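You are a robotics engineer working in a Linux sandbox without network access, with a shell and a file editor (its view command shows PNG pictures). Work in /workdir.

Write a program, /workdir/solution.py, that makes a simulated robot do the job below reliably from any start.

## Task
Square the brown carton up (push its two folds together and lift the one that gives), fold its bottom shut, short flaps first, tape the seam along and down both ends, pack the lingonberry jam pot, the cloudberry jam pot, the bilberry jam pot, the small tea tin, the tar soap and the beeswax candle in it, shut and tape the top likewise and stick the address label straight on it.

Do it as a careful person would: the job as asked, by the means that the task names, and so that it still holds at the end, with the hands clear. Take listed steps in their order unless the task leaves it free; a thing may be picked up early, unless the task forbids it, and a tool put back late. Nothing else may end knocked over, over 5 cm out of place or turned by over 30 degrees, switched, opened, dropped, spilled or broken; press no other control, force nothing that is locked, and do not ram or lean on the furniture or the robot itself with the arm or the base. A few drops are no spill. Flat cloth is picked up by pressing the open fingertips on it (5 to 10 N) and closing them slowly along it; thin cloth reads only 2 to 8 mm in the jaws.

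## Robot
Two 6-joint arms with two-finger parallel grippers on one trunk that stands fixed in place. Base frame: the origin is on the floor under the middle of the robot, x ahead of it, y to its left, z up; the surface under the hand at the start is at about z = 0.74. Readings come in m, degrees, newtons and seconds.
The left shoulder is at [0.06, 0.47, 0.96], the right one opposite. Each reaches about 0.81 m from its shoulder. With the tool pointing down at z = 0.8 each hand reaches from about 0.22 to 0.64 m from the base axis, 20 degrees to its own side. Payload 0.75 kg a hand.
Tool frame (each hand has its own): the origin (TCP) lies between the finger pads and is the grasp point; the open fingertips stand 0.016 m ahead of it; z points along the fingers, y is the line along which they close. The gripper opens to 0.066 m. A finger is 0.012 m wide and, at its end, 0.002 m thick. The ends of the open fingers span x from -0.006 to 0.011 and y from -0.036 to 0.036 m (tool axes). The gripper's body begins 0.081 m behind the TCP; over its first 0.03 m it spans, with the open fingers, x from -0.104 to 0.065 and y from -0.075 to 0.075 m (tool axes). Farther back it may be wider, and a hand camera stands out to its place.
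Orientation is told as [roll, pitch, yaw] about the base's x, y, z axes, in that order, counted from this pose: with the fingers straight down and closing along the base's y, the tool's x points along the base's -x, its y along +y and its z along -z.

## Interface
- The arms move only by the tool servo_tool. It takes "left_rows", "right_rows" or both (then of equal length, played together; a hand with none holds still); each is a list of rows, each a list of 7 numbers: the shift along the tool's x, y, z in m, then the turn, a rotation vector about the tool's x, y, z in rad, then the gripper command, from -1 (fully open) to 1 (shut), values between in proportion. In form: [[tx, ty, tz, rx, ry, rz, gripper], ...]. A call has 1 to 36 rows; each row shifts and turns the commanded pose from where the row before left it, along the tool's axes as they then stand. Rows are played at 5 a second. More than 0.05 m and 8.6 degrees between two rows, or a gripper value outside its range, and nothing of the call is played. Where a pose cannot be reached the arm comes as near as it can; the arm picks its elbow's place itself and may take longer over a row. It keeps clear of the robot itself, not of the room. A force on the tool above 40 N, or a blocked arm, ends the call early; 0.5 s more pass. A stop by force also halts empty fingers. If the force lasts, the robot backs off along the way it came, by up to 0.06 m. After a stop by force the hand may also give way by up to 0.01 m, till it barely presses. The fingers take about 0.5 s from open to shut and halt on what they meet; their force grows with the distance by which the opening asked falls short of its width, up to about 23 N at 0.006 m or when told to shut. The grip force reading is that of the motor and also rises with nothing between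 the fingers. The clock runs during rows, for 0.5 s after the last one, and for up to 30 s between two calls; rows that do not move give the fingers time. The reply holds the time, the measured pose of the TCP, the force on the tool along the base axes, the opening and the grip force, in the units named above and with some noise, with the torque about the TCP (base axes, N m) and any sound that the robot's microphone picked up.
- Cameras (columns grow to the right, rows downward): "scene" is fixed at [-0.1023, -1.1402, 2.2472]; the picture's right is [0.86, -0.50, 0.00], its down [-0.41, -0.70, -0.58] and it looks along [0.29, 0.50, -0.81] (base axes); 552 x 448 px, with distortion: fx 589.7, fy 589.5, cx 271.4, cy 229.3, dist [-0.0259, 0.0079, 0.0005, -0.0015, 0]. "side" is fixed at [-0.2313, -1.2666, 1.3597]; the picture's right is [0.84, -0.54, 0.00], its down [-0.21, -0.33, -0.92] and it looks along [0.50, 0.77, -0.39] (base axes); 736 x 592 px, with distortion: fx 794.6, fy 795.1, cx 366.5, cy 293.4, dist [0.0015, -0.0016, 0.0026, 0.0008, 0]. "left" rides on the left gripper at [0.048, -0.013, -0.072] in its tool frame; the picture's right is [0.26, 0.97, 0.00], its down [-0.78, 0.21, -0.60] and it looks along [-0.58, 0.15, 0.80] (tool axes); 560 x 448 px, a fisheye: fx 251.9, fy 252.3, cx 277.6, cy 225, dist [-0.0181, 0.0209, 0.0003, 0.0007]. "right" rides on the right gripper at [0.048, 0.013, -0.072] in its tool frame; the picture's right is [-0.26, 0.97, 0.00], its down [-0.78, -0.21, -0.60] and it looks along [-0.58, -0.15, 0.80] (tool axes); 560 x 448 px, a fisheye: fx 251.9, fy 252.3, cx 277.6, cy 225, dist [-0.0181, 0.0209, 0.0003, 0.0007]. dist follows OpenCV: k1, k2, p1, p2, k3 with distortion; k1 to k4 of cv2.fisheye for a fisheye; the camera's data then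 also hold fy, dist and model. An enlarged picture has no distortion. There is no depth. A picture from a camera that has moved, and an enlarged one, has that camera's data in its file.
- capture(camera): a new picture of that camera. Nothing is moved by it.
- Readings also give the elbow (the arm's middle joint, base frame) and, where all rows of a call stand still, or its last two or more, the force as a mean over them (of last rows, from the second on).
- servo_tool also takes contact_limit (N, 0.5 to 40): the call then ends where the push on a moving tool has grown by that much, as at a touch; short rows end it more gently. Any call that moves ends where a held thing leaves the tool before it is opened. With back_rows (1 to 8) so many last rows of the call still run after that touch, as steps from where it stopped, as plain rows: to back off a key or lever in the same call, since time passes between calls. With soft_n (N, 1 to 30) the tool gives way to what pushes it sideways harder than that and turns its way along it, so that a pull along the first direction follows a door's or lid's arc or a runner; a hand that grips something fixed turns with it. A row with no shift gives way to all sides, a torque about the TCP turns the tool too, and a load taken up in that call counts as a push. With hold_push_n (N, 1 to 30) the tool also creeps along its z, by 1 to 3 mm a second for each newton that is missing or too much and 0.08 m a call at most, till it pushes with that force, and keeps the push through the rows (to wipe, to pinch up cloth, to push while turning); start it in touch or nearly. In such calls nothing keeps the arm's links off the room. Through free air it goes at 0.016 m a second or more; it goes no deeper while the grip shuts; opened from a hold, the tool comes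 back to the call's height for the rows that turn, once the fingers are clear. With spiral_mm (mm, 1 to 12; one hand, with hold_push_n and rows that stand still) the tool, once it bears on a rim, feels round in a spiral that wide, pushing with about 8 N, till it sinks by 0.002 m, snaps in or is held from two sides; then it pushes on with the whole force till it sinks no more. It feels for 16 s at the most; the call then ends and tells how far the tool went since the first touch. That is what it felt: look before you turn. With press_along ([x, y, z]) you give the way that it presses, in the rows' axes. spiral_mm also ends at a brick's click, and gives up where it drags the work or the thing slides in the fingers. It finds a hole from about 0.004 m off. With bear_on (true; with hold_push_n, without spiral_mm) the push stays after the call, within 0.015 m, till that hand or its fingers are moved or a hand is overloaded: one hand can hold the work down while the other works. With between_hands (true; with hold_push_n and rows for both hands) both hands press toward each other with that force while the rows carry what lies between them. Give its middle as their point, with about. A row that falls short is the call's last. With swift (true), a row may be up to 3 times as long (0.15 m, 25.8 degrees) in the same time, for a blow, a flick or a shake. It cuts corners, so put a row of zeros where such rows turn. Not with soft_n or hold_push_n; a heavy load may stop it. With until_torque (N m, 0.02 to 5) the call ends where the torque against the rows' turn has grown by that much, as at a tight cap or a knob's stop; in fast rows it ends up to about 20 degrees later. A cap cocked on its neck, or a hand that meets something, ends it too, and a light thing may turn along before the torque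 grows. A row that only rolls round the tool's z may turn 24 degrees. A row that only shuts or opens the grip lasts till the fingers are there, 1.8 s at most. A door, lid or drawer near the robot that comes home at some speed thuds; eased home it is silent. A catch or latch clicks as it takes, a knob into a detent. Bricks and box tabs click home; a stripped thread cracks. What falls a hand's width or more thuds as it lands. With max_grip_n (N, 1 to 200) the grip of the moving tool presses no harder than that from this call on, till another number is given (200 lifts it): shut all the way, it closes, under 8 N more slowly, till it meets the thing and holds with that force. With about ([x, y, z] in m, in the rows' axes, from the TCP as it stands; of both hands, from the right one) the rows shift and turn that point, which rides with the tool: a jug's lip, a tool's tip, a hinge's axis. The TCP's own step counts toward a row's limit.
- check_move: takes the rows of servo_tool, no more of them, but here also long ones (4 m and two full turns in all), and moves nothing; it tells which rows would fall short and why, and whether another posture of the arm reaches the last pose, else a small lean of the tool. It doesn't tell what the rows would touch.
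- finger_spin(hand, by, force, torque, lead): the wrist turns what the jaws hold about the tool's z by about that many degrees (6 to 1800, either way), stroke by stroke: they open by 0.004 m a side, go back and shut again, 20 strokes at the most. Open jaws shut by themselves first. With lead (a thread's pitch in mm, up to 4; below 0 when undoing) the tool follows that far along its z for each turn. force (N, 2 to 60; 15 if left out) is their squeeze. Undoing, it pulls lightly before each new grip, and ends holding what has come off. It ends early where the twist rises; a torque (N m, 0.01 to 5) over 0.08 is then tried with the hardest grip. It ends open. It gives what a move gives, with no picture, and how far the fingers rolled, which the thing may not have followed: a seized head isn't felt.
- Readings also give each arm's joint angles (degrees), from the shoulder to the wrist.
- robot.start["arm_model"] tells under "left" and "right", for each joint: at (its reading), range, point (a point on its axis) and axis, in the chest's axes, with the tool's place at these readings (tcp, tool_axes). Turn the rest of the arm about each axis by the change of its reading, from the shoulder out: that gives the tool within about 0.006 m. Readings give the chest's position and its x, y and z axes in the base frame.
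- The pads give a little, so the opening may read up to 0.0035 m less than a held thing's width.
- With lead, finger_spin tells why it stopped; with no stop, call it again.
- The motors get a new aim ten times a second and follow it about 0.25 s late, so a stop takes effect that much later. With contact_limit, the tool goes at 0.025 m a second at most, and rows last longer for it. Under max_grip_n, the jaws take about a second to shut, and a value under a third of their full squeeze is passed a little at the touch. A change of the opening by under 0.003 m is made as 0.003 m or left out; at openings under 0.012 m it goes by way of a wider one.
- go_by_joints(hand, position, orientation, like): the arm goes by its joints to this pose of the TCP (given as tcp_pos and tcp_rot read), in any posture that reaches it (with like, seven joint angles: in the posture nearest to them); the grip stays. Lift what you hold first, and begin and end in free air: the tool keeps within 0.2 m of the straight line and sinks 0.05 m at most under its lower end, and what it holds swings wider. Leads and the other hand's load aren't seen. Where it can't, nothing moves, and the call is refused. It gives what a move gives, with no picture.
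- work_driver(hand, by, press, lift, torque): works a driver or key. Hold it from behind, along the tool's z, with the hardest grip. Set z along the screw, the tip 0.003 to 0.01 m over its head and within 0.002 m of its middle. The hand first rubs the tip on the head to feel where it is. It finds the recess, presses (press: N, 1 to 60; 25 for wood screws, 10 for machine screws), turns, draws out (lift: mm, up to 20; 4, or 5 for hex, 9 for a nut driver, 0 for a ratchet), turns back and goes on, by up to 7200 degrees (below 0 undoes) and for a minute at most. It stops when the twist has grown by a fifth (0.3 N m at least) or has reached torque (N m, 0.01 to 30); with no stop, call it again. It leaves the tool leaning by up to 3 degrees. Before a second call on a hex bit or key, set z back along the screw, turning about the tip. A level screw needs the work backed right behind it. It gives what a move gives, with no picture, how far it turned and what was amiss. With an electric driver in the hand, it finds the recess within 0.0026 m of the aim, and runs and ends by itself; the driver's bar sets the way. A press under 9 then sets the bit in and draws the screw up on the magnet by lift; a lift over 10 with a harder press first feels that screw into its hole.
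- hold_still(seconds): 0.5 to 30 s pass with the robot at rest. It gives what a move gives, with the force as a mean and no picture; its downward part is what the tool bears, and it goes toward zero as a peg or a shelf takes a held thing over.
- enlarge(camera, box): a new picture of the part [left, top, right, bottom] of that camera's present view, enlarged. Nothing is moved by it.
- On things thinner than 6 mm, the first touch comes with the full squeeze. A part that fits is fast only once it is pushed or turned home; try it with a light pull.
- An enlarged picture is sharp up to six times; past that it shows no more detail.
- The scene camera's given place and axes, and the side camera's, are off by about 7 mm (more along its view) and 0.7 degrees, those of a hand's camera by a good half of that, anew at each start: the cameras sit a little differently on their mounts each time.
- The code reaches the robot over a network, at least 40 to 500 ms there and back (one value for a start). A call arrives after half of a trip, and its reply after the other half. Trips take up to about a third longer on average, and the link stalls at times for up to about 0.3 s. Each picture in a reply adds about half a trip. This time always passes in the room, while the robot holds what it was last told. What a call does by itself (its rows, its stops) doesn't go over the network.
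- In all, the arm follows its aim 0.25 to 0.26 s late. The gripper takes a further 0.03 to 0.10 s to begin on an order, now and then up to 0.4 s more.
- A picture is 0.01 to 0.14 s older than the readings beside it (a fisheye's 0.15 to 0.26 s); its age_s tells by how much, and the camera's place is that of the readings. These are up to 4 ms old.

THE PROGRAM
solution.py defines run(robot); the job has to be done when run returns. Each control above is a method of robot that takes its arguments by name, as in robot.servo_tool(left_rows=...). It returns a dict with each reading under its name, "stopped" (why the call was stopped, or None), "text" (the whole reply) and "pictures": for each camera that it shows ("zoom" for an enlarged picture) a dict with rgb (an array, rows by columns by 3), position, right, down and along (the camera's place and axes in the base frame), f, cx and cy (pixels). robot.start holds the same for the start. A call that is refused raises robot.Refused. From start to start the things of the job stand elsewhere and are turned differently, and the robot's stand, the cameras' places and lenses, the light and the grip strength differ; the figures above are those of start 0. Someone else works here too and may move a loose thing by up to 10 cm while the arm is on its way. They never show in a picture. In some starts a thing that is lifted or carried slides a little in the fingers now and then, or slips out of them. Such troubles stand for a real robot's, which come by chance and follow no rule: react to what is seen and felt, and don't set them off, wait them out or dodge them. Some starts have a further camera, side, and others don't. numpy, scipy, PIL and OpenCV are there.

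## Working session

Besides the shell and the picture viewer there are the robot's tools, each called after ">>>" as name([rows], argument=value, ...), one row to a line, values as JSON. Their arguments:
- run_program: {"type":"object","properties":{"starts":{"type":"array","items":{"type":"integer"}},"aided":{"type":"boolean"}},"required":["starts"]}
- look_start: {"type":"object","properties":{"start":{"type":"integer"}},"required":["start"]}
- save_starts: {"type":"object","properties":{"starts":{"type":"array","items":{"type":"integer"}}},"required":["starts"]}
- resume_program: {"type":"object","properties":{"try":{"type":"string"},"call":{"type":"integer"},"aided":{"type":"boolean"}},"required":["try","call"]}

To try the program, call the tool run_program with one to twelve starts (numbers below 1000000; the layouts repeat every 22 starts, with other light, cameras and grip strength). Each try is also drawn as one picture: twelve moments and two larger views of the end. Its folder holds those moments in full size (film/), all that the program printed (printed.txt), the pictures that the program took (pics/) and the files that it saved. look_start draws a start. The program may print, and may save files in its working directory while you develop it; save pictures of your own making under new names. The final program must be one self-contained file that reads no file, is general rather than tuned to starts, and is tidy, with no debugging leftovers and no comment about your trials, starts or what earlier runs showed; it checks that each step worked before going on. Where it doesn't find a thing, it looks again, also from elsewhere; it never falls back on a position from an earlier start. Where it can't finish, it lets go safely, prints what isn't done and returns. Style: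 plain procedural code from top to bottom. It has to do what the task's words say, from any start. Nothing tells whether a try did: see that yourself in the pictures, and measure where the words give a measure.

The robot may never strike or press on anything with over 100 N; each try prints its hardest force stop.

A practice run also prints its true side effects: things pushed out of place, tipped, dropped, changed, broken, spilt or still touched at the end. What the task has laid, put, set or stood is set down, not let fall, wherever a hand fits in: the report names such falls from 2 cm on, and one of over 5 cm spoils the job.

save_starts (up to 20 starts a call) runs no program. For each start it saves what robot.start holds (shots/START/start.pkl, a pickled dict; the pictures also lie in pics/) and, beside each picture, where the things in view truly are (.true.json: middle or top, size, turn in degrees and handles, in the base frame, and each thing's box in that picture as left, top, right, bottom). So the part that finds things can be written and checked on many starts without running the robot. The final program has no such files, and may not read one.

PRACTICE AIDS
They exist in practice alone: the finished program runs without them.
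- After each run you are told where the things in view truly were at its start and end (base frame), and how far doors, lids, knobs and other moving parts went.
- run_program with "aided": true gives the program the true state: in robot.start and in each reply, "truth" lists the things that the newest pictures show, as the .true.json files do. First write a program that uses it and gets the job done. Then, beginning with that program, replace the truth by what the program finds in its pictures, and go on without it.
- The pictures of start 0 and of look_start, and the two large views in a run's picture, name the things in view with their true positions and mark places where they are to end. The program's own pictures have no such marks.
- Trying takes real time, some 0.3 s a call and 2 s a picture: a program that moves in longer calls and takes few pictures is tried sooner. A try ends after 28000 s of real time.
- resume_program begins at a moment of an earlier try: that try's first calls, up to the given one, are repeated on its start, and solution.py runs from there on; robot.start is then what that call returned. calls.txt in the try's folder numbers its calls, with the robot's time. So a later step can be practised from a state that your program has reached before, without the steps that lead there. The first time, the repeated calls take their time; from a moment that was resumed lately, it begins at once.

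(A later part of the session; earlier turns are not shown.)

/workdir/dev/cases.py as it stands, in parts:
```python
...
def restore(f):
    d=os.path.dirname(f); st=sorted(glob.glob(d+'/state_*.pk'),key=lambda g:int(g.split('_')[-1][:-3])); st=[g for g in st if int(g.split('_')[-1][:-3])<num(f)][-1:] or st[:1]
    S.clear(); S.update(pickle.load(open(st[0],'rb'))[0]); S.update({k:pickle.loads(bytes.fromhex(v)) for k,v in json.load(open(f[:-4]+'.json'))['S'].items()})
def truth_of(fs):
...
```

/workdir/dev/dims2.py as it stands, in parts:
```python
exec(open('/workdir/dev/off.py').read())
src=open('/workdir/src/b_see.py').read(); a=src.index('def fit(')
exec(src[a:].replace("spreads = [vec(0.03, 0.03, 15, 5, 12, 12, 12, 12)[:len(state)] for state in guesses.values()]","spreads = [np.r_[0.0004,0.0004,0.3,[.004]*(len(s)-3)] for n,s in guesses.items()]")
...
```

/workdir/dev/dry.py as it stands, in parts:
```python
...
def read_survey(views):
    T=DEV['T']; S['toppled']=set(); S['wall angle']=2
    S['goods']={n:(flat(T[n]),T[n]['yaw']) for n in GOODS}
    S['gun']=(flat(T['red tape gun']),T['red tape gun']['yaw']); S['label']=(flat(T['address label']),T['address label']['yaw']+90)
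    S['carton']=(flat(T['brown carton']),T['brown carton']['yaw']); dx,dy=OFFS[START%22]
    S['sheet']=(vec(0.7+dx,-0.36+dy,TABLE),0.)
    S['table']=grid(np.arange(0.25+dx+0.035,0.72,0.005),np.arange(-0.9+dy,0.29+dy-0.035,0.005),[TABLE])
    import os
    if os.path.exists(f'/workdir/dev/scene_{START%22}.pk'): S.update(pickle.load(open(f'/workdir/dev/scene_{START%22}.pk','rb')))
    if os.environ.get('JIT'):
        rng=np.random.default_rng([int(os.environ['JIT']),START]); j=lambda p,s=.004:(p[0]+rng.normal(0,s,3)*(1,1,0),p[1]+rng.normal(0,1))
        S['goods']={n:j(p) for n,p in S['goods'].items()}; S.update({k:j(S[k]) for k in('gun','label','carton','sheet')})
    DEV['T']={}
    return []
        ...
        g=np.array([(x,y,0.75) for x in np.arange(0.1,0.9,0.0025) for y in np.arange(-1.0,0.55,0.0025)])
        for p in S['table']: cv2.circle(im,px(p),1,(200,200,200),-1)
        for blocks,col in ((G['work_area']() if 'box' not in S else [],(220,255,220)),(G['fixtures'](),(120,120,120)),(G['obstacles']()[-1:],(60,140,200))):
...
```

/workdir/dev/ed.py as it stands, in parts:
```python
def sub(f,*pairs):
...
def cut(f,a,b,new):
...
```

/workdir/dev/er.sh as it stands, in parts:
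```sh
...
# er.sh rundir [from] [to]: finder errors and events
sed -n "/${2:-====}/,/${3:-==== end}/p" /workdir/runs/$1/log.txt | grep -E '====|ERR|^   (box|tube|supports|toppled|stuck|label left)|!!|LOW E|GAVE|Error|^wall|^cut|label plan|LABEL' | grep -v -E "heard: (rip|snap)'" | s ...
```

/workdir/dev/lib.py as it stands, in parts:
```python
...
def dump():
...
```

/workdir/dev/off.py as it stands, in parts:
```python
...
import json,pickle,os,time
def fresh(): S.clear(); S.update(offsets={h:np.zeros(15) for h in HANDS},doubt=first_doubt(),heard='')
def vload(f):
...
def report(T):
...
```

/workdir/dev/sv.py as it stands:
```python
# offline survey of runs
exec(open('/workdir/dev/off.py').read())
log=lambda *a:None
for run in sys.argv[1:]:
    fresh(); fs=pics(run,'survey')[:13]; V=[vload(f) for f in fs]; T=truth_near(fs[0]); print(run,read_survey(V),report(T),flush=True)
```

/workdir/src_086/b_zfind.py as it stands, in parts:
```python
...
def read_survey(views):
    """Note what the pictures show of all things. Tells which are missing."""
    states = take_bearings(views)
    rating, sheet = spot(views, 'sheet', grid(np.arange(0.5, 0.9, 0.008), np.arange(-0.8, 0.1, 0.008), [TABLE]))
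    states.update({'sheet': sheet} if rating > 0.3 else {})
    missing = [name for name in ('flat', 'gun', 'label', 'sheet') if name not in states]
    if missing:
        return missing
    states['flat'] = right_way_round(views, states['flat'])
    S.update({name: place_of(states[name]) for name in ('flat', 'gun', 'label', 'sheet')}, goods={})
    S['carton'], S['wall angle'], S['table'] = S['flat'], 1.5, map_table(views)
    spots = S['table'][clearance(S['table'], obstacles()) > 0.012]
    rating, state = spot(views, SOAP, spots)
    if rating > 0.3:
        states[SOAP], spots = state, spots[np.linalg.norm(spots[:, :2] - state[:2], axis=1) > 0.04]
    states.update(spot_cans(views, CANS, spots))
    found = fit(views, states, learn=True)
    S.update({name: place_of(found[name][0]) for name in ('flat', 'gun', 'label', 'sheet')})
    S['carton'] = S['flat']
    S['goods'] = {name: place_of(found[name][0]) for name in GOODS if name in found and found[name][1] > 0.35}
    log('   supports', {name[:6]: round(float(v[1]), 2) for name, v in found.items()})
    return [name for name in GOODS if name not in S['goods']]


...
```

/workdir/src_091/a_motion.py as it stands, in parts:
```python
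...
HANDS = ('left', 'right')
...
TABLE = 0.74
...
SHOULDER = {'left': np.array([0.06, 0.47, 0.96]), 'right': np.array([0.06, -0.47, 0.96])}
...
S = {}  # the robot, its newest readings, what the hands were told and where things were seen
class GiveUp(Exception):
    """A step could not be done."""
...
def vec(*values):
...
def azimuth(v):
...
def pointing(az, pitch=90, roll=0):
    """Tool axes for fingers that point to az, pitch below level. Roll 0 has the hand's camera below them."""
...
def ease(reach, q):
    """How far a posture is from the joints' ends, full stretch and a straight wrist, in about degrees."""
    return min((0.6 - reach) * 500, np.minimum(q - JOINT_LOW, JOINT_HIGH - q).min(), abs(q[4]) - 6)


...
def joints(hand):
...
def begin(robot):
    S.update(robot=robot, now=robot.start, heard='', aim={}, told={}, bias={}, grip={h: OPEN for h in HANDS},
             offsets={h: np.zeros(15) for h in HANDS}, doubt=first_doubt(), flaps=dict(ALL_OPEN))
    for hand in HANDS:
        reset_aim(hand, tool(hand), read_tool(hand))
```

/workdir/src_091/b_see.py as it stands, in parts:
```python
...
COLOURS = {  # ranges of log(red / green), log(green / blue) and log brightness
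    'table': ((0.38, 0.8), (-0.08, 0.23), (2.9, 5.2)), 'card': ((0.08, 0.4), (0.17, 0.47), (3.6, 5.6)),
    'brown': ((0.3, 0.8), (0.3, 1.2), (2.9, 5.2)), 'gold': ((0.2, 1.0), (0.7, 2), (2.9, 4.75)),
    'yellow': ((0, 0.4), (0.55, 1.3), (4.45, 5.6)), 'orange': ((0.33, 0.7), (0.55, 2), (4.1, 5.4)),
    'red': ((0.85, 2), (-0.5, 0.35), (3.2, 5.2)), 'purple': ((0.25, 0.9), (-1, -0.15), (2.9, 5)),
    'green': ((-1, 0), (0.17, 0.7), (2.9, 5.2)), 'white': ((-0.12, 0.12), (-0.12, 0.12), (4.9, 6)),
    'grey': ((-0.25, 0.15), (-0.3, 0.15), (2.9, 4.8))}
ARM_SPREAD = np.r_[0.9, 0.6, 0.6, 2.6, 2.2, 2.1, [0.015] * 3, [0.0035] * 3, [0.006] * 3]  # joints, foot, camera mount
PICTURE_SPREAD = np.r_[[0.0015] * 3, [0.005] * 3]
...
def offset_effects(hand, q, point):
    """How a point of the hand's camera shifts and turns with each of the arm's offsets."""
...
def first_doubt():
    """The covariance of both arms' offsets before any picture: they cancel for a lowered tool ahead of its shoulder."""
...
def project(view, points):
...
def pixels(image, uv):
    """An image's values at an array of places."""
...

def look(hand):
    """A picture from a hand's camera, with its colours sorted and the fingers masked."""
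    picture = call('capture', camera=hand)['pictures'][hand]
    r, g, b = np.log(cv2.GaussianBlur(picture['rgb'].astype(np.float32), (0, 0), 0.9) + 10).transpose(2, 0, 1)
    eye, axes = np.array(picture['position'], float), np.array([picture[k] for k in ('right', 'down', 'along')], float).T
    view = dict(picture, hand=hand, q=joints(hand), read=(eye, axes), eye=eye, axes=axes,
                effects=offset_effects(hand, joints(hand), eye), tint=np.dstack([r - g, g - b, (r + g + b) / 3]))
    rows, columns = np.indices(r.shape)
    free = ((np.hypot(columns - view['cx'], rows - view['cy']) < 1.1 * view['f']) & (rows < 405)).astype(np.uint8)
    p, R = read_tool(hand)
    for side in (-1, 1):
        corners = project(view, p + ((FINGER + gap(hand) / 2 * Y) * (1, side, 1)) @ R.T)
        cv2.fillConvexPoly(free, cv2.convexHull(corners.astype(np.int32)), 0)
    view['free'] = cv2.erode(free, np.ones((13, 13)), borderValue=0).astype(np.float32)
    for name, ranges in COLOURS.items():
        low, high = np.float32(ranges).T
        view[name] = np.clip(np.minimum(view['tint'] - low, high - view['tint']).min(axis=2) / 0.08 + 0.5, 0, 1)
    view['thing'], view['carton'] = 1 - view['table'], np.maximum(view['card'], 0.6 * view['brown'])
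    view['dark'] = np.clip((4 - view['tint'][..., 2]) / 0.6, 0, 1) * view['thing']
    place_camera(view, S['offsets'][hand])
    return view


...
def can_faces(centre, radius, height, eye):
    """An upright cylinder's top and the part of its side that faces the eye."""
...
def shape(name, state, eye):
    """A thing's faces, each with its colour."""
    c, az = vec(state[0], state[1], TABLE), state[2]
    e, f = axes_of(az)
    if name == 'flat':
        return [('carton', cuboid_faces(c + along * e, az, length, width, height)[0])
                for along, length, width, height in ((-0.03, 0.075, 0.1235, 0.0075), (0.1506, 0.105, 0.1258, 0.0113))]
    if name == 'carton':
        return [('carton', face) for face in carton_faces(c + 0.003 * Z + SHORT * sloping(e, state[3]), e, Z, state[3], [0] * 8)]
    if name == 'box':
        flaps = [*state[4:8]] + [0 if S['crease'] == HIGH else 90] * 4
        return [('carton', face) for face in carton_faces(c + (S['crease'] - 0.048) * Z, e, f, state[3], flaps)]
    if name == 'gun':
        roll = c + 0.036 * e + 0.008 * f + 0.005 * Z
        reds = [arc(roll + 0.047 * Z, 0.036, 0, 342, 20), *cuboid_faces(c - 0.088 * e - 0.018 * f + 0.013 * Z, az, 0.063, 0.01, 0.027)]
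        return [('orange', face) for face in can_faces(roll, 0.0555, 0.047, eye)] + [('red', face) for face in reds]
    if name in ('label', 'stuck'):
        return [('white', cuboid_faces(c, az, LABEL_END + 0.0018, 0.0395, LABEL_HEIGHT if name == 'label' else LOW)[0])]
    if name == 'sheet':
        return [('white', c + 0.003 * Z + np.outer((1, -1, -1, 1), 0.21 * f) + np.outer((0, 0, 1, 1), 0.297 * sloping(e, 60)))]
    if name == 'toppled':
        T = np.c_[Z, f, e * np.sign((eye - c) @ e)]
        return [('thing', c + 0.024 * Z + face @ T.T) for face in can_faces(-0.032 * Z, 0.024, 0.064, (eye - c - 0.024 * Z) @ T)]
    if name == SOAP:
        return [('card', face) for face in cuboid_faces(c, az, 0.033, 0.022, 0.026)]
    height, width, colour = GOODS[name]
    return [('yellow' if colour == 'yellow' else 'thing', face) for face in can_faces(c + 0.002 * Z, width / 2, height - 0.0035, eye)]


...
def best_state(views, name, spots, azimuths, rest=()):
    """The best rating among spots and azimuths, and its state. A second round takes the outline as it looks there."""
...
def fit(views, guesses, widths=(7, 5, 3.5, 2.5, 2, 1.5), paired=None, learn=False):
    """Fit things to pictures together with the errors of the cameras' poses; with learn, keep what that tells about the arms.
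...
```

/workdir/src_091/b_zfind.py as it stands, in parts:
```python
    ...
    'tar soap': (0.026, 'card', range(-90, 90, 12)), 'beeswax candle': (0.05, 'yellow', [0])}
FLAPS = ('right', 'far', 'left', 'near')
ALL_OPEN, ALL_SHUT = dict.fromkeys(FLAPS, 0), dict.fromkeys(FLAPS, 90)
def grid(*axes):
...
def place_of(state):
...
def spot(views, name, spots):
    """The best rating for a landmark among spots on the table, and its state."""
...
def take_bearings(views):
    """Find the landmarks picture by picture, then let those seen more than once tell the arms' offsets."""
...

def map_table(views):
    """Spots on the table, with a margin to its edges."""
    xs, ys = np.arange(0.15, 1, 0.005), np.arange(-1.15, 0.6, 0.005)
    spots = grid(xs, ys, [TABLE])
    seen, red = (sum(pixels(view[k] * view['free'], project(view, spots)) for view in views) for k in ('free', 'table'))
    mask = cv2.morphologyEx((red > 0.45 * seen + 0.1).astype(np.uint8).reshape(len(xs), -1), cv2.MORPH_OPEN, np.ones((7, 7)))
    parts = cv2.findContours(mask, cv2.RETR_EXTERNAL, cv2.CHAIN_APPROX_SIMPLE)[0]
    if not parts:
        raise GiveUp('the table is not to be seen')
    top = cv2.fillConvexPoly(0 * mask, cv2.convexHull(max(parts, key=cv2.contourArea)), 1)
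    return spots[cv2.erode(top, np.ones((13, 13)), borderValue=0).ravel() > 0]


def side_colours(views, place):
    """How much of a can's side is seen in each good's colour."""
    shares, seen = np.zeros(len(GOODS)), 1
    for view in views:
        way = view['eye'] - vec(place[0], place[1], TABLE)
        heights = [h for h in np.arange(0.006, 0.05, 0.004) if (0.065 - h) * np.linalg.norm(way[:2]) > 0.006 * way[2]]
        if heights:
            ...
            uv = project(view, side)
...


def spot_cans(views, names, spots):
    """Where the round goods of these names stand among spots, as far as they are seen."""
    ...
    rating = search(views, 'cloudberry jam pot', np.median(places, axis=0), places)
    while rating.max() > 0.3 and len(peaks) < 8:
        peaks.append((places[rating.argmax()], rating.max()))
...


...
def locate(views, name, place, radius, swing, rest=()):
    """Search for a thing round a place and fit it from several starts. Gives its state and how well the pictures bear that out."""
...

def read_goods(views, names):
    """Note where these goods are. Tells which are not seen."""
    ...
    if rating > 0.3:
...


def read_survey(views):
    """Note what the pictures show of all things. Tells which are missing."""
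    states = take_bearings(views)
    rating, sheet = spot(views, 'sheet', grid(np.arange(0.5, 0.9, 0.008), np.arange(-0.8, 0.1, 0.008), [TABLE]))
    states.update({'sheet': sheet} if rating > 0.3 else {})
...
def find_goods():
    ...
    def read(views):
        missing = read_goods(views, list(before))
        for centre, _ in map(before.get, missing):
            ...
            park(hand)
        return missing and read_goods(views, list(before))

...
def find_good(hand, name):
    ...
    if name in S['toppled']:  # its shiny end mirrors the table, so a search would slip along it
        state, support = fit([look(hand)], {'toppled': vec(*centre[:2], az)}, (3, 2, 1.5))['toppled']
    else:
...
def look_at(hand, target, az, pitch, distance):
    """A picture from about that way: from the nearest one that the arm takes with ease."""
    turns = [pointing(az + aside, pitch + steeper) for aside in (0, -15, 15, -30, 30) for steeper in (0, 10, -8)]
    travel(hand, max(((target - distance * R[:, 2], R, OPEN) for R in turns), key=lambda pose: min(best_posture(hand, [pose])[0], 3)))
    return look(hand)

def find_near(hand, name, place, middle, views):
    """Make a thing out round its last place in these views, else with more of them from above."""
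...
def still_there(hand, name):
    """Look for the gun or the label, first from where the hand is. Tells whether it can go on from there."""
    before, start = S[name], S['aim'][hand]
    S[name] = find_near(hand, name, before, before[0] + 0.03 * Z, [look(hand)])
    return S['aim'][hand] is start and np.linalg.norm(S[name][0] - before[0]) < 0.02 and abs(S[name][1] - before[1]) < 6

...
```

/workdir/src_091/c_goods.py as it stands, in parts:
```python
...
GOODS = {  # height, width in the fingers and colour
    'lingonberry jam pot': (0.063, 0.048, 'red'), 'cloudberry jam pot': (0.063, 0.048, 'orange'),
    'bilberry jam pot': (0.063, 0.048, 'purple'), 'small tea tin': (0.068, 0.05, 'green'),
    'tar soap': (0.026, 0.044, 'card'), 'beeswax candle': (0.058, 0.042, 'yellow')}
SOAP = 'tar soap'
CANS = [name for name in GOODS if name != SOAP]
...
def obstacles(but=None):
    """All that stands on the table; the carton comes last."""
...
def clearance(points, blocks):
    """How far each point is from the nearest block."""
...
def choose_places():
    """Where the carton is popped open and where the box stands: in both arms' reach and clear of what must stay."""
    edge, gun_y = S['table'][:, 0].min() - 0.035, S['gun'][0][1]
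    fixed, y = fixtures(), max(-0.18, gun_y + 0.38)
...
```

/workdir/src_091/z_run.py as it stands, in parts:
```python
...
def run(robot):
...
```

```bash
cd /workdir; for s in 0 3 20 5; do echo "#### $s"; grep -B2 -A1 -E "stopped in|REFUSED|out of reach" runs/092_start$s/log.txt | grep -v -E "^--|ERR|@" | sed -E 's/ +/ /g; s/\[ /[/g; s/ \]/]/g; s/([ [-])0\./\1./g; s/ b \[[^]]*\]//; s/\(the readings.*//; s/; the commanded.*//' | cut -c1-150 | head -34; done
```

```text
#### 0
[163] t325 place_carton:1327 r p [.215 -.357 .759] e [0 0 -1] [0 0 0] F [1 0 4] gap 66 j [27 15 144 13 36 -162]
[164] t327 place_carton:1329 r p [.255 -.358 .758] e [-21 0 -3] [-1 3 1] F [-21 -1 12] gap 66 j [23 20 135 10 44 -164]
[165] !! ['stopped in row 3 (right hand): the force on the tool passed its limit at 40 N 
[165] t329 place_carton:1329 r p [.255 -.358 .758] e [0 0 0] [0 0 0] F [0 0 2] gap 66 j [23 21 134 10 45 -164]
#### 3
[262] t469 begin_left_flap:1591 r p [.369 -.112 1.003] e [0 -1 -4] [-1 0 0] F [0 2 4] gap 66 j [71 10 108 -74 59 36]
[263] t471 begin_left_flap:1594 l p [.449 -.062 .986] e [0 1 -2] [0 0 0] F [2 -1 4] gap 0 j [-40 43 73 -104 54 -60]
[264] !! ['stopped in row 20 (right hand): the force on the tool passed its limit at 51 N 
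[264] t475 begin_left_flap:1595 r p [.401 -.104 .943] e [0 0 0] [0 0 0] F [0 -1 4] gap 65 j [58 12 108 -51 32 16]
#### 20
[140] t235 feel:1247 r p [.279 -.47 .76] e [-1 0 0] [0 0 0] F [0 0 4] gap 66 j [-1 13 147 1 23 -83]
[141] t236 feel:1247 r p [.279 -.47 .758] e [-1 -1 2] [0 0 0] F [-2 0 25] gap 66 j [-1 13 147 1 23 -83]
[142] !! ['stopped in row 2 (right hand): the force on the tool passed its limit at 48 N 
[142] t237 feel:1247 r p [.279 -.47 .758] e [0 0 0] [0 0 0] F [-1 0 2] gap 66 j [-1 13 147 1 23 -82]
[153] t253 feel:1247 r p [.279 -.467 .76] e [-1 0 0] [0 0 0] F [1 1 4] gap 66 j [0 13 146 1 24 -82]
[154] t254 feel:1247 r p [.279 -.468 .757] e [-1 0 1] [0 0 0] F [-2 1 20] gap 66 j [0 14 146 1 23 -82]
[155] !! ['stopped in row 2 (right hand): the force on the tool passed its limit at 42 N 
[155] t256 feel:1247 r p [.279 -.467 .757] e [0 0 0] [0 0 0] F [-2 0 2] gap 66 j [0 14 146 1 23 -82]
[176] t284 feel:1247 r p [.316 -.46 .759] e [-1 1 -1] [0 0 0] F [0 0 4] gap 17 j [-8 18 138 29 32 -126]
[177] t286 feel:1247 r p [.316 -.46 .759] e [-1 1 3] [0 0 0] F [-1 -2 23] gap 18 j [-8 18 138 30 32 -126]
[178] !! ['stopped in row 2 (right hand): the force on the tool passed its limit at 40 N 
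[178] t287 feel:1247 r p [.316 -.46 .759] e [0 0 0] [0 0 0] F [-4 0 7] gap 17 j [-8 18 138 30 32 -127]
[210] t340 fold_over:1402 r p [.326 -.358 .847] e [4 -9 3] [-1 0 1] F [-8 -22 11] gap 66 j [25 6 128 -6 52 -62]
[211] t342 fold_over:1402 r p [.328 -.32 .876] e [6 5 11] [1 -1 1] F [-13 -22 27] gap 66 j [34 6 121 -10 61 -53]
[212] !! ['stopped in row 3 (right hand): the force on the tool passed its limit at 40 N 
[212] t343 fold_over:1402 r p [.329 -.313 .875] e [0 0 0] [0 0 0] F [6 2 -4] gap 66 j [35 8 119 -10 63 -50]
[344] t613 begin_left_flap:1591 r p [.38 -.109 1.004] e [0 -1 -3] [-1 0 0] F [0 0 3] gap 66 j [67 13 104 -70 62 32]
[345] t614 begin_left_flap:1594 l p [.464 -.061 .986] e [2 2 -1] [0 0 0] F [-1 0 3] gap 0 j [-39 49 63 -95 59 -68]
[346] !! ['stopped in row 18 (right hand): the force on the tool passed its limit at 52 N 
[346] t618 begin_left_flap:1595 r p [.411 -.104 .952] e [0 0 0] [0 0 0] F [1 0 4] gap 62 j [56 15 104 -52 39 18]
[827] t1497 travel:297 r p [.473 -.04 .865] e [0 -2 -18] [-2 1 0] F [0 1 -6] gap 40 j [56 38 92 -92 37 23]
[828] t1498 travel:299 r p [.474 -.039 .866] e [0 -1 -17] [-1 1 0] F [2 5 -6] gap 66 j [56 38 92 -92 36 24]
[829] go_by_joints REFUSED it found no way there; nothing moved
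[832] go_by_joints REFUSED it found no way there; nothing moved
[833] t1503 let_go:2087 r p [.529 -.097 .965] e [-2 0 -9] [-1 1 0] F [-12 -14 -3] gap 66 j [48 49 36 -31 88 14]
 LOW EASE -17 right let_go:2088
[834] !! ['right hand out of reach, approached as far as the arm can: row 4 (row 4: the arm is stretched; short by .016 m and .0 degrees)']
[834] t1504 let_go:2088 r p [.529 -.097 1.008] e [0 0 0] [0 0 0] F [-7 -7 0] gap 66 j [48 56 16 -32 100 7]
#### 5
[197] t397 feel:1247 r p [.315 -.452 .76] e [0 0 0] [0 0 0] F [2 -1 5] gap 17 j [-5 17 140 28 30 -118]
[198] t398 feel:1247 r p [.315 -.452 .759] e [0 0 3] [0 0 0] F [-3 -2 20] gap 17 j [-5 17 140 28 30 -118]
[199] !! ['stopped in row 2 (right hand): the force on the tool passed its limit at 40 N 
[199] t400 feel:1247 r p [.315 -.452 .759] e [0 0 0] [0 0 0] F [0 -2 8] gap 17 j [-5 17 140 29 30 -119]
[243] t490 feel:1247 r p [.33 -.458 .759] e [-3 1 -1] [0 1 0] F [-5 0 8] gap 16 j [-6 19 135 24 34 -117]
[244] t492 feel:1247 r p [.331 -.458 .759] e [-3 1 3] [0 1 0] F [-9 -2 24] gap 16 j [-6 19 135 25 33 -118]
[245] !! ['stopped in row 2 (right hand): the force on the tool passed its limit at 43 N 
[245] t493 feel:1247 r p [.331 -.458 .759] e [0 0 0] [0 0 0] F [-3 0 5] gap 16 j [-6 19 135 25 34 -118]
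[535] t1144 pick_up:1068 r p [.558 -.164 .784] e [-2 -2 -2] [0 1 0] F [-14 -5 5] gap 66 j [18 64 48 46 76 -102]
[536] t1147 pick_up:1069 r p [.559 -.163 .784] e [0 -1 -2] [0 0 0] F [1 0 2] gap 47 j [18 64 48 46 76 -102]
[537] !! ['right hand out of reach, approached as far as the arm can: row 12 (row 12: the arm is stretched; short by .016 m and .0 degrees)']
[537] t1150 carry:1079 r p [.559 -.163 1.008] e [0 0 0] [0 0 0] F [-9 -1 -1] gap 47 j [18 58 16 44 103 -74]
 LOW EASE -2 right carry:1084
[538] !! ['right hand out of reach, approached as far as the arm can: row 1 (row 1: the arm is stretched; short by .028 m and .0 degrees)']
[538] t1151 carry:1084 r p [.559 -.164 1.01] e [0 0 0] [0 0 0] F [-5 -2 -1] gap 47 j [18 59 14 44 103 -74]
[550] t1179 pick_up:1069 r p [.558 -.163 .783] e [1 -1 -1] [0 0 0] F [-9 -2 4] gap 46 j [15 69 47 61 81 -110]
[551] t1183 carry:1079 r p [.561 -.159 1.014] e [4 2 0] [0 1 0] F [-9 -2 -5] gap 46 j [15 55 30 58 97 -82]
[552] !! ["right hand out of reach, approached as far as the arm can: row 8 (row 8: the arm can't take that pose from this posture; short by .007 m an
[552] t1185 carry:1081 r p [.449 -.034 1.017] e [0 0 0] [0 0 0] F [9 8 -4] gap 46 j [47 17 96 18 10 -17]
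[564] t1214 pick_up:1068 r p [.556 -.164 .781] e [-2 -3 -5] [0 1 0] F [-13 -4 4] gap 66 j [18 64 49 46 76 -102]
[565] t1216 pick_up:1069 r p [.558 -.163 .781] e [-1 -2 -5] [0 0 0] F [8 2 3] gap 47 j [18 64 49 46 75 -102]
[566] !! ['right hand out of reach, approached as far as the arm can: row 12 (row 12: the arm is stretched; short by .018 m and .0 degrees)']
[566] t1219 carry:1079 r p [.559 -.16 1.004] e [0 0 0] [0 0 0] F [-7 -2 -2] gap 47 j [18 59 15 44 103 -74]
 LOW EASE -2 right carry:1084
[567] !! ['right hand out of reach, approached as far as the arm can: row 1 (row 1: the arm is stretched; short by .026 m and .0 degrees)']
[567] t1220 carry:1084 r p [.56 -.162 1.007] e [0 0 0] [0 0 0] F [-5 -1 -1] gap 47 j [18 60 14 44 103 -74]
[579] t1248 pick_up:1069 r p [.553 -.158 .782] e [-1 0 -3] [0 0 0] F [-11 -4 5] gap 46 j [15 68 48 61 80 -111]
[580] t1251 carry:1079 r p [.557 -.155 1.007] e [3 3 -7] [0 2 0] F [0 0 -6] gap 46 j [16 54 34 58 95 -83]
[581] !! ["right hand out of reach, approached as far as the arm can: row 8 (row 8: the arm can't take that pose from this posture; short by .006 m an
[581] t1254 carry:1081 r p [.445 -.032 1.018] e [0 0 0] [0 0 0] F [8 8 -3] gap 46 j [48 16 97 17 10 -16]
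[594] t1285 pick_up:1069 r p [.555 -.161 .781] e [0 -2 -3] [0 0 0] F [-13 -3 4] gap 47 j [15 68 48 61 80 -111]
[595] t1289 carry:1079 r p [.558 -.157 1.011] e [4 1 -3] [0 1 0] F [-6 -2 -6] gap 47 j [15 54 32 58 96 -83]
[596] !! ["right hand out of reach, approached as far as the arm can: row 8 (row 8: the arm can't take that pose from this posture; short by .006 m an
[596] t1292 carry:1081 r p [.447 -.033 1.016] e [0 0 0] [0 0 0] F [8 8 -3] gap 47 j [48 17 97 18 9 -18]
```

```bash
cd /workdir; f() { sed -E 's/ +/ /g; s/\[ /[/g; s/ \]/]/g; s/([ [-])0\./\1./g; s/ b \[[^]]*\]//; s/\(the readings.*//; s/; the commanded.*//' | cut -c1-130; }; grep -E "^\[(15[0-9]|16[0-2])\]" runs/092_start0/log.txt | f; grep -E "ERR find_carton" runs/092_start0/log.txt | cut -c19-90; sed -n '/==== *stick_label/,$p' runs/092_start20/log.txt | f | head -36
```

```text
[150] t301 place_carton:1331 r p [.27 -.18 .865] e [8 -2 -9] [0 0 -1] F [0 1 -6] gap 66 j [41 23 102 -158 -73 40]
[151] t307 T look_at:827 r p [.353 -.252 1.017] e [-1 0 -13] [-1 1 0] F [2 1 -5] gap 66 j [35 4 94 1 86 36]
[153] t312 T place_carton:1324 r p [.214 -.358 .852] e [-2 -1 -3] [0 1 0] F [6 3 -3] gap 66 j [27 -4 141 9 59 -157]
[154] t313 touch_down:1257 r p [.216 -.358 .783] e [1 -1 1] [0 0 0] F [2 0 4] gap 66 j [26 10 144 12 42 -161]
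[155] t315 feel:1247 r p [.216 -.358 .767] e [1 0 0] [0 0 0] F [2 0 4] gap 66 j [27 14 144 13 38 -162]
[156] t316 feel:1247 r p [.216 -.358 .763] e [0 -1 0] [0 0 0] F [2 0 4] gap 66 j [27 14 144 13 37 -162]
[157] t317 feel:1247 r p [.215 -.358 .759] e [-1 -1 -1] [0 0 0] F [1 0 4] gap 66 j [27 16 144 13 36 -162]
[158] t318 feel:1247 r p [.215 -.358 .754] e [-1 -1 -1] [0 0 0] F [0 -1 5] gap 66 j [27 17 144 14 35 -162]
[159] t320 feel:1247 r p [.214 -.358 .75] e [-2 -1 -1] [0 0 -1] F [-1 -1 5] gap 66 j [27 18 144 14 34 -163]
[160] t321 feel:1247 r p [.213 -.359 .747] e [-2 -1 -1] [0 0 0] F [-1 -1 5] gap 66 j [27 18 144 14 33 -163]
[161] t322 feel:1247 r p [.213 -.359 .743] e [-3 -2 0] [0 0 0] F [-2 0 6] gap 66 j [27 19 144 14 32 -164]
[162] t323 feel:1247 r p [.212 -.359 .739] e [-4 -2 -1] [-1 0 -1] F [-2 -1 6] gap 66 j [27 20 144 15 32 -164]
+0,+0,-0.5 wall 2/2.0 at [ 0.508 -0.404] -85 cpu 0
+1,+2,-0.3 wall 2/2.0 at [ 0.394 -0.314] -110 cpu 0
+1,+1,+0.2 wall 2/2.0 at [ 0.34  -0.171] -96 cpu 0
+2,+0,-0.4 wall 2/2.0 at [ 0.396 -0.187] -100 cpu 0
+1,+1,-0.2 wall 2/2.0 at [ 0.398 -0.165] -92 cpu 0
+0,+1,-0.2 wall 2/2.0 at [ 0.406 -0.184] -90 cpu 0
+1,+0,-0.8 wall 2/2.0 at [ 0.384 -0.182] -88 cpu 0
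==== stick_label 809 t1465 05:19:57
[810] t1468 T park:1037 r p [.358 -.47 1.055] e [-2 0 -5] [0 1 0] F [-7 0 -5] gap 66 j [0 -9 102 1 92 -2]
[811] t1470 T push_box_aside:2001 l p [.378 .002 .912] e [-2 3 -7] [1 1 0] F [-4 5 3] gap 66 j [-44 29 94 -70 40 99]
[812] t1472 push_box_aside:2002 l p [.379 .002 .802] e [-2 3 -7] [1 0 0] F [-3 2 5] gap 66 j [-44 43 95 -89 38 124]
[813] t1476 push_box_aside:2004 l p [.388 -.174 .802] e [7 6 -7] [1 0 0] F [-7 12 4] gap 66 j [-56 70 36 -48 38 67]
[814] t1478 push_box_aside:2005 l p [.379 -.131 .916] e [-1 -1 -23] [1 1 0] F [3 -4 -4] gap 66 j [-54 48 57 -48 41 67]
 detour left (0.06, 0)
[815] t1479 travel:297 l p [.381 -.132 .973] e [0 -2 -26] [2 2 0] F [2 -2 -5] gap 66 j [-54 46 50 -40 48 56]
[816] t1481 T look_at:827 l p [.233 -.124 1.03] e [1 -2 -27] [3 1 0] F [2 -7 -2] gap 66 j [-80 37 48 25 69 -38]
[818] t1483 T look_at:827 r p [.261 -.392 1.081] e [0 -2 -3] [-1 1 0] F [4 0 4] gap 66 j [3 -42 126 20 78 -46]
[820] t1486 T park:1037 l p [.363 .319 1.052] e [3 -1 -8] [1 1 0] F [7 -4 1] gap 66 j [-27 -2 94 3 91 -26]
 box [.379 -.267 .248 90.735 110.752 101.283 105.672 105.686] .96
 ERR find_box -3,+2,+0.2 tilt 90 f101/90 n106/90 l106/90 r111/90 at [.379 -.267] 0 cpu 3
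label plan ('right', (30, 0, 90))
 detour right (0, .06)
[821] t1490 travel:299 r p [.26 -.391 1.08] e [0 -1 -4] [-1 1 0] F [3 1 2] gap 40 j [3 -42 126 21 78 -46]
[823] t1493 travel:309 r p [.448 -.047 .919] e [-1 0 -4] [0 0 0] F [2 1 3] gap 40 j [58 28 97 -87 38 18]
[823] t1493 T peel_label:2039 r p [.448 -.047 .919] e [-1 0 -4] [0 0 0] F [2 1 3] gap 40 j [58 28 97 -87 38 18]
 label [.561 -.013 16.968] .93
 ERR still_there label +3,+2,-.0 cpu 0
[825] t1496 peel_label:2042 r p [.469 -.041 .813] e [-5 -3 -10] [-1 1 0] F [-5 -7 5] gap 40 j [56 44 93 -103 37 36]
 label [.45 .096 16.025] .48
 LOW EASE (travel) -33 right look_at:827
 detour right (0.06, 0)
[827] t1497 travel:297 r p [.473 -.04 .865] e [0 -2 -18] [-2 1 0] F [0 1 -6] gap 40 j [56 38 92 -92 37 23]
[828] t1498 travel:299 r p [.474 -.039 .866] e [0 -1 -17] [-1 1 0] F [2 5 -6] gap 66 j [56 38 92 -92 36 24]
[829] go_by_joints REFUSED it found no way there; nothing moved
[832] go_by_joints REFUSED it found no way there; nothing moved
 ERR still_there label +3,+2,-.0 cpu 0
GAVE UP the right arm finds no way
[833] t1503 let_go:2087 r p [.529 -.097 .965] e [-2 0 -9] [-1 1 0] F [-12 -14 -3] gap 66 j [48 49 36 -31 88 14]
 LOW EASE -17 right let_go:2088
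[834] !! ['right hand out of reach, approached as far as the arm can: row 4 (row 4: the arm is stretched; short by .016 m and .0 d
[834] t1504 let_go:2088 r p [.529 -.097 1.008] e [0 0 0] [0 0 0] F [-7 -7 0] gap 66 j [48 56 16 -32 100 7]
[835] t1507 T park:1037 r p [.361 -.47 1.054] e [1 0 -6] [0 1 0] F [8 0 4] gap 66 j [0 -8 101 0 92 -2]
==== end 835 t1507 05:20:33
```

```bash
cd /workdir; f() { sed -E 's/ +/ /g; s/\[ /[/g; s/ \]/]/g; s/([ [-])0\./\1./g; s/ b \[[^]]*\]//; s/\(the readings.*//; s/; the commanded.*//; s/ j \[.*//' | cut -c1-130; }; for s in 3 20 0; do echo "## $s"; sed -n '/==== *shut_flaps/,/==== *tape_seam/p' runs/092_start$s/log.txt | grep -E "ERR|begin_left_flap:159[5-7]|!!" | f | sed 's/ERR find_box//; s/ cpu.*//; s/tilt 90//'; done
```

```text
## 3
  -2,-1,-.9  f55/53 n6/0 l1/0 r3/-1 at [.367 -.112] -5
  +2,-0,-.1  f57/53 n62/55 l0/0 r3/-1 at [.366 -.112] -4
[220] t394 begin_left_flap:1595 r p [.392 -.107 .893] e [5 -1 5] [0 -1 0] F [0 1 8] gap 66
[221] t397 begin_left_flap:1597 l p [.448 -.089 .984] e [1 1 6] [-1 0 0] F [-9 9 7] gap 0
  +2,-2,-.6  f94/88 n68/80 l30/30 r3/-1 at [.364 -.119] -5
  +2,-1,-.3  f94/88 n72/83 l43/41 r2/-1 at [.364 -.128] -6
  +6,-1,-.5  f84/90 n82/90 l45/90 r89/90 at [.367 -.131] -7
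  +3,+1,-.1  f94/89 n85/89 l55/53 r55/53 at [.363 -.123] -7
[264] !! ['stopped in row 20 (right hand): the force on the tool passed its limit at 51 N 
[264] t475 begin_left_flap:1595 r p [.401 -.104 .943] e [0 0 0] [0 0 0] F [0 -1 4] gap 65
[265] t478 begin_left_flap:1597 l p [.442 -.102 .978] e [-2 4 0] [1 0 0] F [-10 10 2] gap 0
  +3,-1,-.6  f97/88 n93/88 l56/53 r51/46 at [.353 -.145] -2
  +1,+3,-.5  f94/88 n82/88 l56/52 r49/46 at [.353 -.145] -3
  +5,-1,-.5  f85/90 n86/90 l93/90 r89/90 at [.357 -.148] -2
## 20
  -1,+1,-.1  f57/56 n7/1 l-0/0 r3/-0 at [.374 -.113] -6
  +1,-2,-.2  f58/56 n59/56 l-1/0 r4/-0 at [.375 -.117] -5
[255] t448 begin_left_flap:1595 r p [.401 -.111 .895] e [5 -1 7] [0 -1 0] F [2 2 7] gap 66
[256] t451 begin_left_flap:1597 l p [.457 -.092 .988] e [1 4 10] [-1 0 0] F [-7 9 8] gap 0
  +1,-3,-.0  f93/88 n56/80 l28/28 r2/-1 at [.374 -.124] -5
  +2,+0,-.7  f92/87 n61/69 l14/13 r0/-1 at [.373 -.132] -8
  +2,-1,-.0  f90/85 n60/69 l12/12 r4/1 at [.373 -.124] -7
[289] t509 begin_left_flap:1595 r p [.399 -.12 .894] e [5 -2 6] [0 -1 0] F [2 1 8] gap 66
[290] t512 begin_left_flap:1597 l p [.461 -.099 .976] e [6 7 -1] [0 1 0] F [-10 14 3] gap 0
  +2,-3,+0.4  f91/88 n76/82 l34/35 r3/-0 at [.372 -.134] -9
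  +2,-4,+0.6  f94/88 n76/84 l44/43 r4/-1 at [.369 -.155] -13
  +4,-2,+0.4  f75/90 n78/90 l88/90 r86/90 at [.372 -.155] -15
  +2,-1,-.5  f96/89 n84/89 l55/52 r56/53 at [.369 -.152] -16
  +2,-1,-.2  f91/89 n85/89 l55/52 r56/53 at [.374 -.12] -9
[346] !! ['stopped in row 18 (right hand): the force on the tool passed its limit at 52 N 
[346] t618 begin_left_flap:1595 r p [.411 -.104 .952] e [0 0 0] [0 0 0] F [1 0 4] gap 62
[347] t621 begin_left_flap:1597 l p [.458 -.1 .979] e [2 4 2] [0 0 0] F [-11 10 2] gap 0
  +3,-2,-.7  f94/87 n82/87 l54/52 r55/52 at [.376 -.15] 12
  +2,+2,+0.6  f89/87 n82/87 l57/52 r54/52 at [.372 -.163] 7
  +2,-2,+0.7  f84/90 n88/90 l92/90 r87/90 at [.373 -.165] 7
## 0
  +1,-0,-.2  f58/56 n6/1 l-1/0 r4/-0 at [.375 -.114] -5
  +4,-1,+0.1  f58/56 n59/57 l-2/0 r4/-0 at [.378 -.116] -5
[292] t583 begin_left_flap:1595 r p [.404 -.108 .894] e [5 1 6] [0 -1 0] F [2 2 9] gap 66
[293] t586 begin_left_flap:1597 l p [.461 -.092 .984] e [2 3 6] [-1 0 0] F [-9 10 8] gap 0
  +5,+0,-.3  f93/88 n70/79 l28/28 r2/-1 at [.379 -.121] -5
  +4,+1,+0.2  f95/88 n76/83 l45/42 r1/-2 at [.378 -.126] -5
  +4,-1,+0.5  f87/90 n84/90 l91/90 r87/90 at [.378 -.132] -5
```

```bash
cd /workdir; cat > /tmp/e.py <<'E'
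exec(open('/workdir/dev/ed.py').read())
# ---- colours
sub('b_see.py',
"ARM_SPREAD = np.r_","TABLE_TONE = vec(0.54, 0.075, 4.98)  # the table's two colour ratios and its log red, as COLOURS expects them\nARM_SPREAD = np.r_",
'''def look(hand):
    """A picture from a hand's camera, with its colours sorted and the fingers masked."""
''','''def sort_colours(view):
    """Rate each pixel for each colour, after taking out the camera's cast."""
    (r, g, b), tone = view['logs'], S['tone'][view['hand']]
    cast = TABLE_TONE - tone
    view['tint'] = np.dstack([r - g + cast[0] / tone[0] * (r - g), g - b + cast[1] / tone[0] * (r - g), (r + g + b) / 3 + 0.7 * cast[2]]).astype(np.float32)
    for name, ranges in COLOURS.items():
        low, high = np.float32(ranges).T
        view[name] = np.clip(np.minimum(view['tint'] - low, high - view['tint']).min(axis=2) / 0.08 + 0.5, 0, 1)
    view['thing'], view['carton'] = 1 - view['table'], np.maximum(view['card'], 0.6 * view['brown'])
    view['can'], view['dark'] = view['thing'] * (1 - view['card']), np.clip((4 - view['tint'][..., 2]) / 0.6, 0, 1) * view['thing']


def learn_casts(views):
    """Take each camera's colour cast from how it shows the table."""
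    spots = grid(np.arange(0.33, 0.62, 0.01), np.arange(-0.75, 0.15, 0.01), [TABLE])
    for hand in HANDS:
        samples = [pixels(view['logs'].transpose(1, 2, 0), project(view, spots))[pixels(view['free'], project(view, spots)) > 0.9]
                   for view in views if view['hand'] == hand]
        r, g, b = np.concatenate(samples).T
        reddish = (r - g > 0.25) & (g - b < 0.45 * (r - g))
        if reddish.sum() > 200:
            S['tone'][hand] = np.median(np.c_[r - g, g - b, r][reddish], axis=0)
    for view in views:
        sort_colours(view)


def look(hand):
    """A picture from a hand's camera, with its colours sorted and the fingers masked."""
''',
"    r, g, b = np.log(cv2.GaussianBlur(picture['rgb'].astype(np.float32), (0, 0), 0.9) + 10).transpose(2, 0, 1)\n",
"    logs = np.log(cv2.GaussianBlur(picture['rgb'].astype(np.float32), (0, 0), 0.9) + 10).transpose(2, 0, 1)\n",
"""effects=offset_effects(hand, joints(hand), eye), tint=np.dstack([r - g, g - b, (r + g + b) / 3]))
    rows, columns = np.indices(r.shape)""","""effects=offset_effects(hand, joints(hand), eye), logs=logs)
    rows, columns = np.indices(logs.shape[1:])""",
"""    for name, ranges in COLOURS.items():
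        low, high = np.float32(ranges).T
        view[name] = np.clip(np.minimum(view['tint'] - low, high - view['tint']).min(axis=2) / 0.08 + 0.5, 0, 1)
    view['thing'], view['carton'] = 1 - view['table'], np.maximum(view['card'], 0.6 * view['brown'])
    view['dark'] = np.clip((4 - view['tint'][..., 2]) / 0.6, 0, 1) * view['thing']
    place_camera""","""    sort_colours(view)
    place_camera""",
"""    if name == 'toppled':
        T = np.c_[Z, f, e * np.sign((eye - c) @ e)]
        return [('thing', c + 0.024 * Z + face @ T.T) for face in can_faces(-0.032 * Z, 0.024, 0.064, (eye - c - 0.024 * Z) @ T)]
""","",
"""    height, width, colour = GOODS[name]
    return [('yellow' if colour == 'yellow' else 'thing', face) for face in can_faces(c + 0.002 * Z, width / 2, height - 0.0035, eye)]
""","""    height, width, colour = GOODS[name.removeprefix('lying ')]
    colour = 'yellow' if colour == 'yellow' else 'can'
    if name in CANS:
        return [(colour, face) for face in can_faces(c + 0.002 * Z, width / 2, height - 0.0035, eye)]
    middle, T = c + width / 2 * Z, np.c_[Z, f, e if (eye - c) @ e > 0 else -e]
    return [(colour, middle + face @ T.T) for face in can_faces(-height / 2 * Z, width / 2, height, (eye - middle) @ T)]
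""")
sub('a_motion.py',"doubt=first_doubt(), flaps=dict(ALL_OPEN))","doubt=first_doubt(), tone=dict.fromkeys(HANDS, TABLE_TONE),\n             flaps=dict(ALL_OPEN))",
"abs(q[4]) - 6)","abs(q[4]) - 9)")
cut('b_zfind.py','def map_table(views):','def side_colours','''def find_table(views):
    """The table's near right corner: where a top of its size covers the most of its colour."""
    xs, ys = np.arange(0.1, 1.1, 0.005), np.arange(-1.25, 0.65, 0.005)
    spots = grid(xs, ys, [TABLE])
    seen, red = (sum(pixels(view[k] * view['free'], project(view, spots)) for view in views) for k in ('free', 'table'))
    sums = cv2.integral((np.minimum(red / (seen + 0.2), 0.6) - 0.3 * np.minimum(seen, 1)).reshape(len(xs), -1))
    i, j = np.round(TABLE_SIZE / 0.005).astype(int)
    covered = sums[i:, j:] - sums[:-i, j:] - sums[i:, :-j] + sums[:-i, :-j]
    if covered.max() < 0.03 * i * j:
        raise GiveUp('the table is not to be seen')
    return vec(xs[0], ys[0]) + 0.005 * (np.array(np.unravel_index(covered.argmax(), covered.shape)) - 0.5)


def table_spots(margin):
    return grid(*[np.arange(low + margin, low + size - margin, 0.005) for low, size in zip(S['table'], TABLE_SIZE)], [TABLE])


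''')
sub('b_zfind.py',"FLAPS = ('right'","TABLE_SIZE = vec(0.7, 1.3)\nFLAPS = ('right'","map_table(views)","find_table(views)",
"    states = take_bearings(views)\n","    learn_casts(views)\n    states = take_bearings(views)\n",
"while rating.max() > 0.3 and len(peaks) < 8:","while rating.max() > 0.2 and len(peaks) < 10:")
cut('b_zfind.py','def read_goods(views, names):','def read_survey','''def spot_lying(views, name, centre, upright):
    """Look for a can on its side, in ever wider circles. Gives its state if that suits the pictures better than upright."""
    spots = table_spots(0.01)
    spots = spots[clearance(spots, obstacles(but=name)) > 0.012]
    for radius, every in ((0.05, 1), (0.13, 3), (0.3, 7)):
        near = spots[np.linalg.norm(spots - centre, axis=1) < radius][::every]
        rating, state = best_state(views, 'lying ' + name, near, range(0, 180, 12)) if len(near) else (0, None)
        if rating > 0.35:
            state, support = fit(views, {'lying ' + name: state})['lying ' + name]
            log('   toppled?', name, radius, rating, state, support)
            if support > max(upright, 0.6):
                return state
    return None


def read_goods(views, names, before=None):
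    """Note where these goods are. Those that stood somewhere before may have fallen over. Tells which are not seen."""
    S['goods'], S['toppled'], states, spots = {}, set(), {}, table_spots(0.005)
    spots = spots[clearance(spots, obstacles()) > 0.012]
    rating, state = spot(views, SOAP, spots) if SOAP in names else (0, None)
    if rating > 0.3:
        states[SOAP], spots = state, spots[np.linalg.norm(spots[:, :2] - state[:2], axis=1) > 0.04]
    states.update(spot_cans(views, [name for name in names if name != SOAP], spots))
    found = fit(views, states) if states else {}
    log('   supports', {name[:6]: round(float(v[1]), 2) for name, v in found.items()})
    S['goods'] = {name: place_of(state) for name, (state, support) in found.items() if support > 0.5}
    for name in names if before else ():
        upright = found[name][1] if name in found else 0
        state = spot_lying(views, name, S['goods'].get(name, before[name])[0], upright) if name in CANS and upright < 0.75 else None
        if state is not None:
            S['goods'][name] = place_of(state)
            S['toppled'].add(name)
    return [name for name in names if name not in S['goods']]


''')
sub('b_zfind.py',"missing = read_goods(views, list(before))","missing = read_goods(views, list(before), before)","missing and read_goods(views, list(before))","missing and read_goods(views, list(before), before)",
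"fit([look(hand)], {'toppled': vec(*centre[:2], az)}, (3, 2, 1.5))['toppled']","fit([look(hand)], {'lying ' + name: vec(*centre[:2], az)}, (5, 3, 2, 1.5))['lying ' + name]",
"""    turns = [pointing(az + aside, pitch + steeper) for aside in (0, -15, 15, -30, 30) for steeper in (0, 10, -8)]
""","""    turns = [pointing(az + aside, pitch + steeper) for aside in (0, -15, 15, -30, 30) for steeper in (0, 10, -8)]
    turns += [pointing(azimuth(target - SHOULDER[hand]), flatter) for flatter in (70, 60, 50, 40)]
""",
"""    before, start = S[name], S['aim'][hand]
    S[name] = find_near(hand, name, before, before[0] + 0.03 * Z, [look(hand)])
""","""    before, start, views = S[name], S['aim'][hand], [look(hand)]
    state, support = locate(views, name, before, 0.015, 5)
    log('  ', name, state, round(support, 2))
    S[name] = place_of(state) if support > 0.7 else find_near(hand, name, before, before[0] + 0.03 * Z, views)
""")
sub('c_goods.py',"""    spots = S['table']
    spots = spots[(spots[:, 0] > spots[:, 0].min() + 0.015) & (spots[:, 1] > spots[:, 1].min() + 0.03)]
""","""    spots = table_spots(0.04)
""","edge, gun_y = S['table'][:, 0].min() - 0.035, S['gun'][0][1]","edge, gun_y = S['table'][0], S['gun'][0][1]")
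sub('../dev/off.py',"doubt=first_doubt(),heard='')","doubt=first_doubt(),heard='',tone=dict.fromkeys(HANDS,TABLE_TONE))")
sub('../dev/cases.py',"S.clear(); S.update(","S.clear(); S['tone']=dict.fromkeys(HANDS,TABLE_TONE); S.update(")
sub('../dev/sv.py',"report(T),flush=True)","report(T),S['table'].round(3),flush=True)\n    pickle.dump({k:v for k,v in S.items() if k!='now'},open(f'/workdir/dev/SV_{run}.pk','wb'))\n    pickle.dump({k:S[k] for k in('goods','gun','label','sheet','carton','table')},open('/workdir/dev/scene_%d.pk'%(int(run.split('start')[1])%22),'wb'))","log=lambda *a:None","log=lambda *a: print(' '.join('%2.0f'%(100*v) for v in a[1].values()),end=' ')")
sub('../dev/dry.py',"S['table']=grid(np.arange(0.25+dx+0.035,0.72,0.005),np.arange(-0.9+dy,0.29+dy-0.035,0.005),[TABLE])","S['table']=vec(0.25+dx,-1.0+dy)","for p in S['table']: cv2","for p in G['table_spots'](0): cv2")
E
python3 /tmp/e.py; (python3 dev/sv.py 092_start0 092_start2 092_start7 092_start15 092_start18 092_start20 087_start1 > /tmp/o1 & python3 dev/sv.py 089_start5 092_start5 092_start3 089_start9 089_start11 089_start14 >/tmp/o2; wait) 2>&1 | tail -3; cat /tmp/o1 /tmp/o2
```

```text
99 94 95 94 97 91 092_start0 [] cart -2,+0,+0.0 | ling +0,-0 | clou -0,+0 | bilb -1,-0 | smal -0,+0 | tar  +1,-1,+0.0 | bees -0,-1 | labe -1,-1,+0.1 | gun -1,+1,+0.0 [ 0.262 -1.098]
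95 78 87 89 93 90 092_start2 [] cart +0,+2,+0.3 | ling -2,+1 | clou -0,+1 | bilb -1,-0 | smal +1,-0 | tar  +0,-1,-0.8 | bees +0,-1 | labe -0,-0,+0.1 | gun +1,+3,+1.0 [ 0.213 -0.998]
101 91 93 87 89 90 092_start7 [] cart -3,+3,-0.4 | ling -2,-1 | clou -5,+0 | bilb -2,-1 | smal +0,+1 | tar  -3,+0,+0.1 | bees -1,-0 | labe -3,-1,-0.3 | gun -3,+4,+0.8 [ 0.258 -1.102]
97 92 95 97 90 92 092_start15 [] cart -2,+1,-0.1 | ling -1,-2 | clou -1,+0 | bilb -1,-0 | smal -1,+1 | tar  -2,-2,-0.5 | bees -0,-2 | labe -4,-1,-0.4 | gun -0,+3,+0.1 [ 0.262 -1.102]
98 87 87 81 94 91 092_start18 [] ling -3,+0 | clou -4,+2 | bilb -3,+1 | smal -3,+2 | tar  -3,+1,+0.6 | bees -1,+1 | labe -3,+1,+0.0 | gun -0,+6,+0.5 | cart -3,+3,+0.4 [ 0.308 -0.847]
94 83 87 79 89 86 092_start20 [] cart -1,-0,-0.0 | ling -2,-2 | clou -2,-0 | bilb -3,-2 | smal -1,-0 | tar  -0,-2,-0.7 | bees -2,-1 | labe -3,-2,+0.0 | gun -2,+2,+0.4 [ 0.213 -0.952]
95 94 92 89 94 95 087_start1 [] cart -2,+2,+0.2 | ling -2,+2 | clou -1,+0 | bilb -2,-0 | smal -2,+2 | tar  -1,+1,+0.1 | bees -1,+1 | labe -2,+0,-0.1 | gun -1,+3,+0.3 [ 0.262 -0.998]
100 91 85 85 94 82 089_start5 [] cart -2,+2,-0.2 | ling -2,+2 | clou -3,+1 | bilb +0,+0 | smal -2,+1 | tar  -1,+1,+0.6 | bees -0,-0 | labe -2,+0,+0.0 | gun -0,+5,+0.8 [ 0.213 -1.047]
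99 90 84 87 94 79 092_start5 [] cart -2,+2,-0.2 | ling -2,+1 | clou -3,+0 | bilb +1,+0 | smal -1,+1 | tar  -0,+0,+0.4 | bees -0,-1 | labe -1,-0,-0.1 | gun +0,+4,+1.0 [ 0.213 -1.047]
96 85 92 91 89 86 092_start3 [] cart -1,+0,-0.1 | ling +0,-3 | clou +0,-1 | bilb -0,-1 | smal +1,-0 | tar  -3,-2,-0.7 | bees +2,-1 | labe -1,-3,-0.3 | gun -1,+2,+0.2 [ 0.258 -1.002]
100 93 96 93 95 90 089_start9 [] cart -2,+2,+0.0 | ling +0,+1 | clou +0,+2 | bilb +1,+1 | smal +2,+3 | tar  +0,+2,-0.2 | bees +1,+2 | labe +2,-1,-0.0 | gun -2,+3,-0.1 [ 0.262 -0.898]
89 93 94 90 96 92 089_start11 [] cart +2,+0,+0.2 | ling +3,-1 | clou +3,+1 | bilb +4,+1 | smal +4,-0 | tar  +5,-1,-0.1 | bees +3,-1 | labe +4,-1,-0.2 | gun +0,+2,+0.0 [ 0.262 -0.847]
97 90 92 85 92 92 089_start14 [] cart -0,+0,-0.0 | ling -1,-1 | clou -0,-0 | bilb -2,-1 | smal -0,-1 | tar  -1,-1,+0.1 | bees +0,-1 | labe -0,-1,-0.2 | gun +1,+3,+0.7 [ 0.262 -0.902]
```

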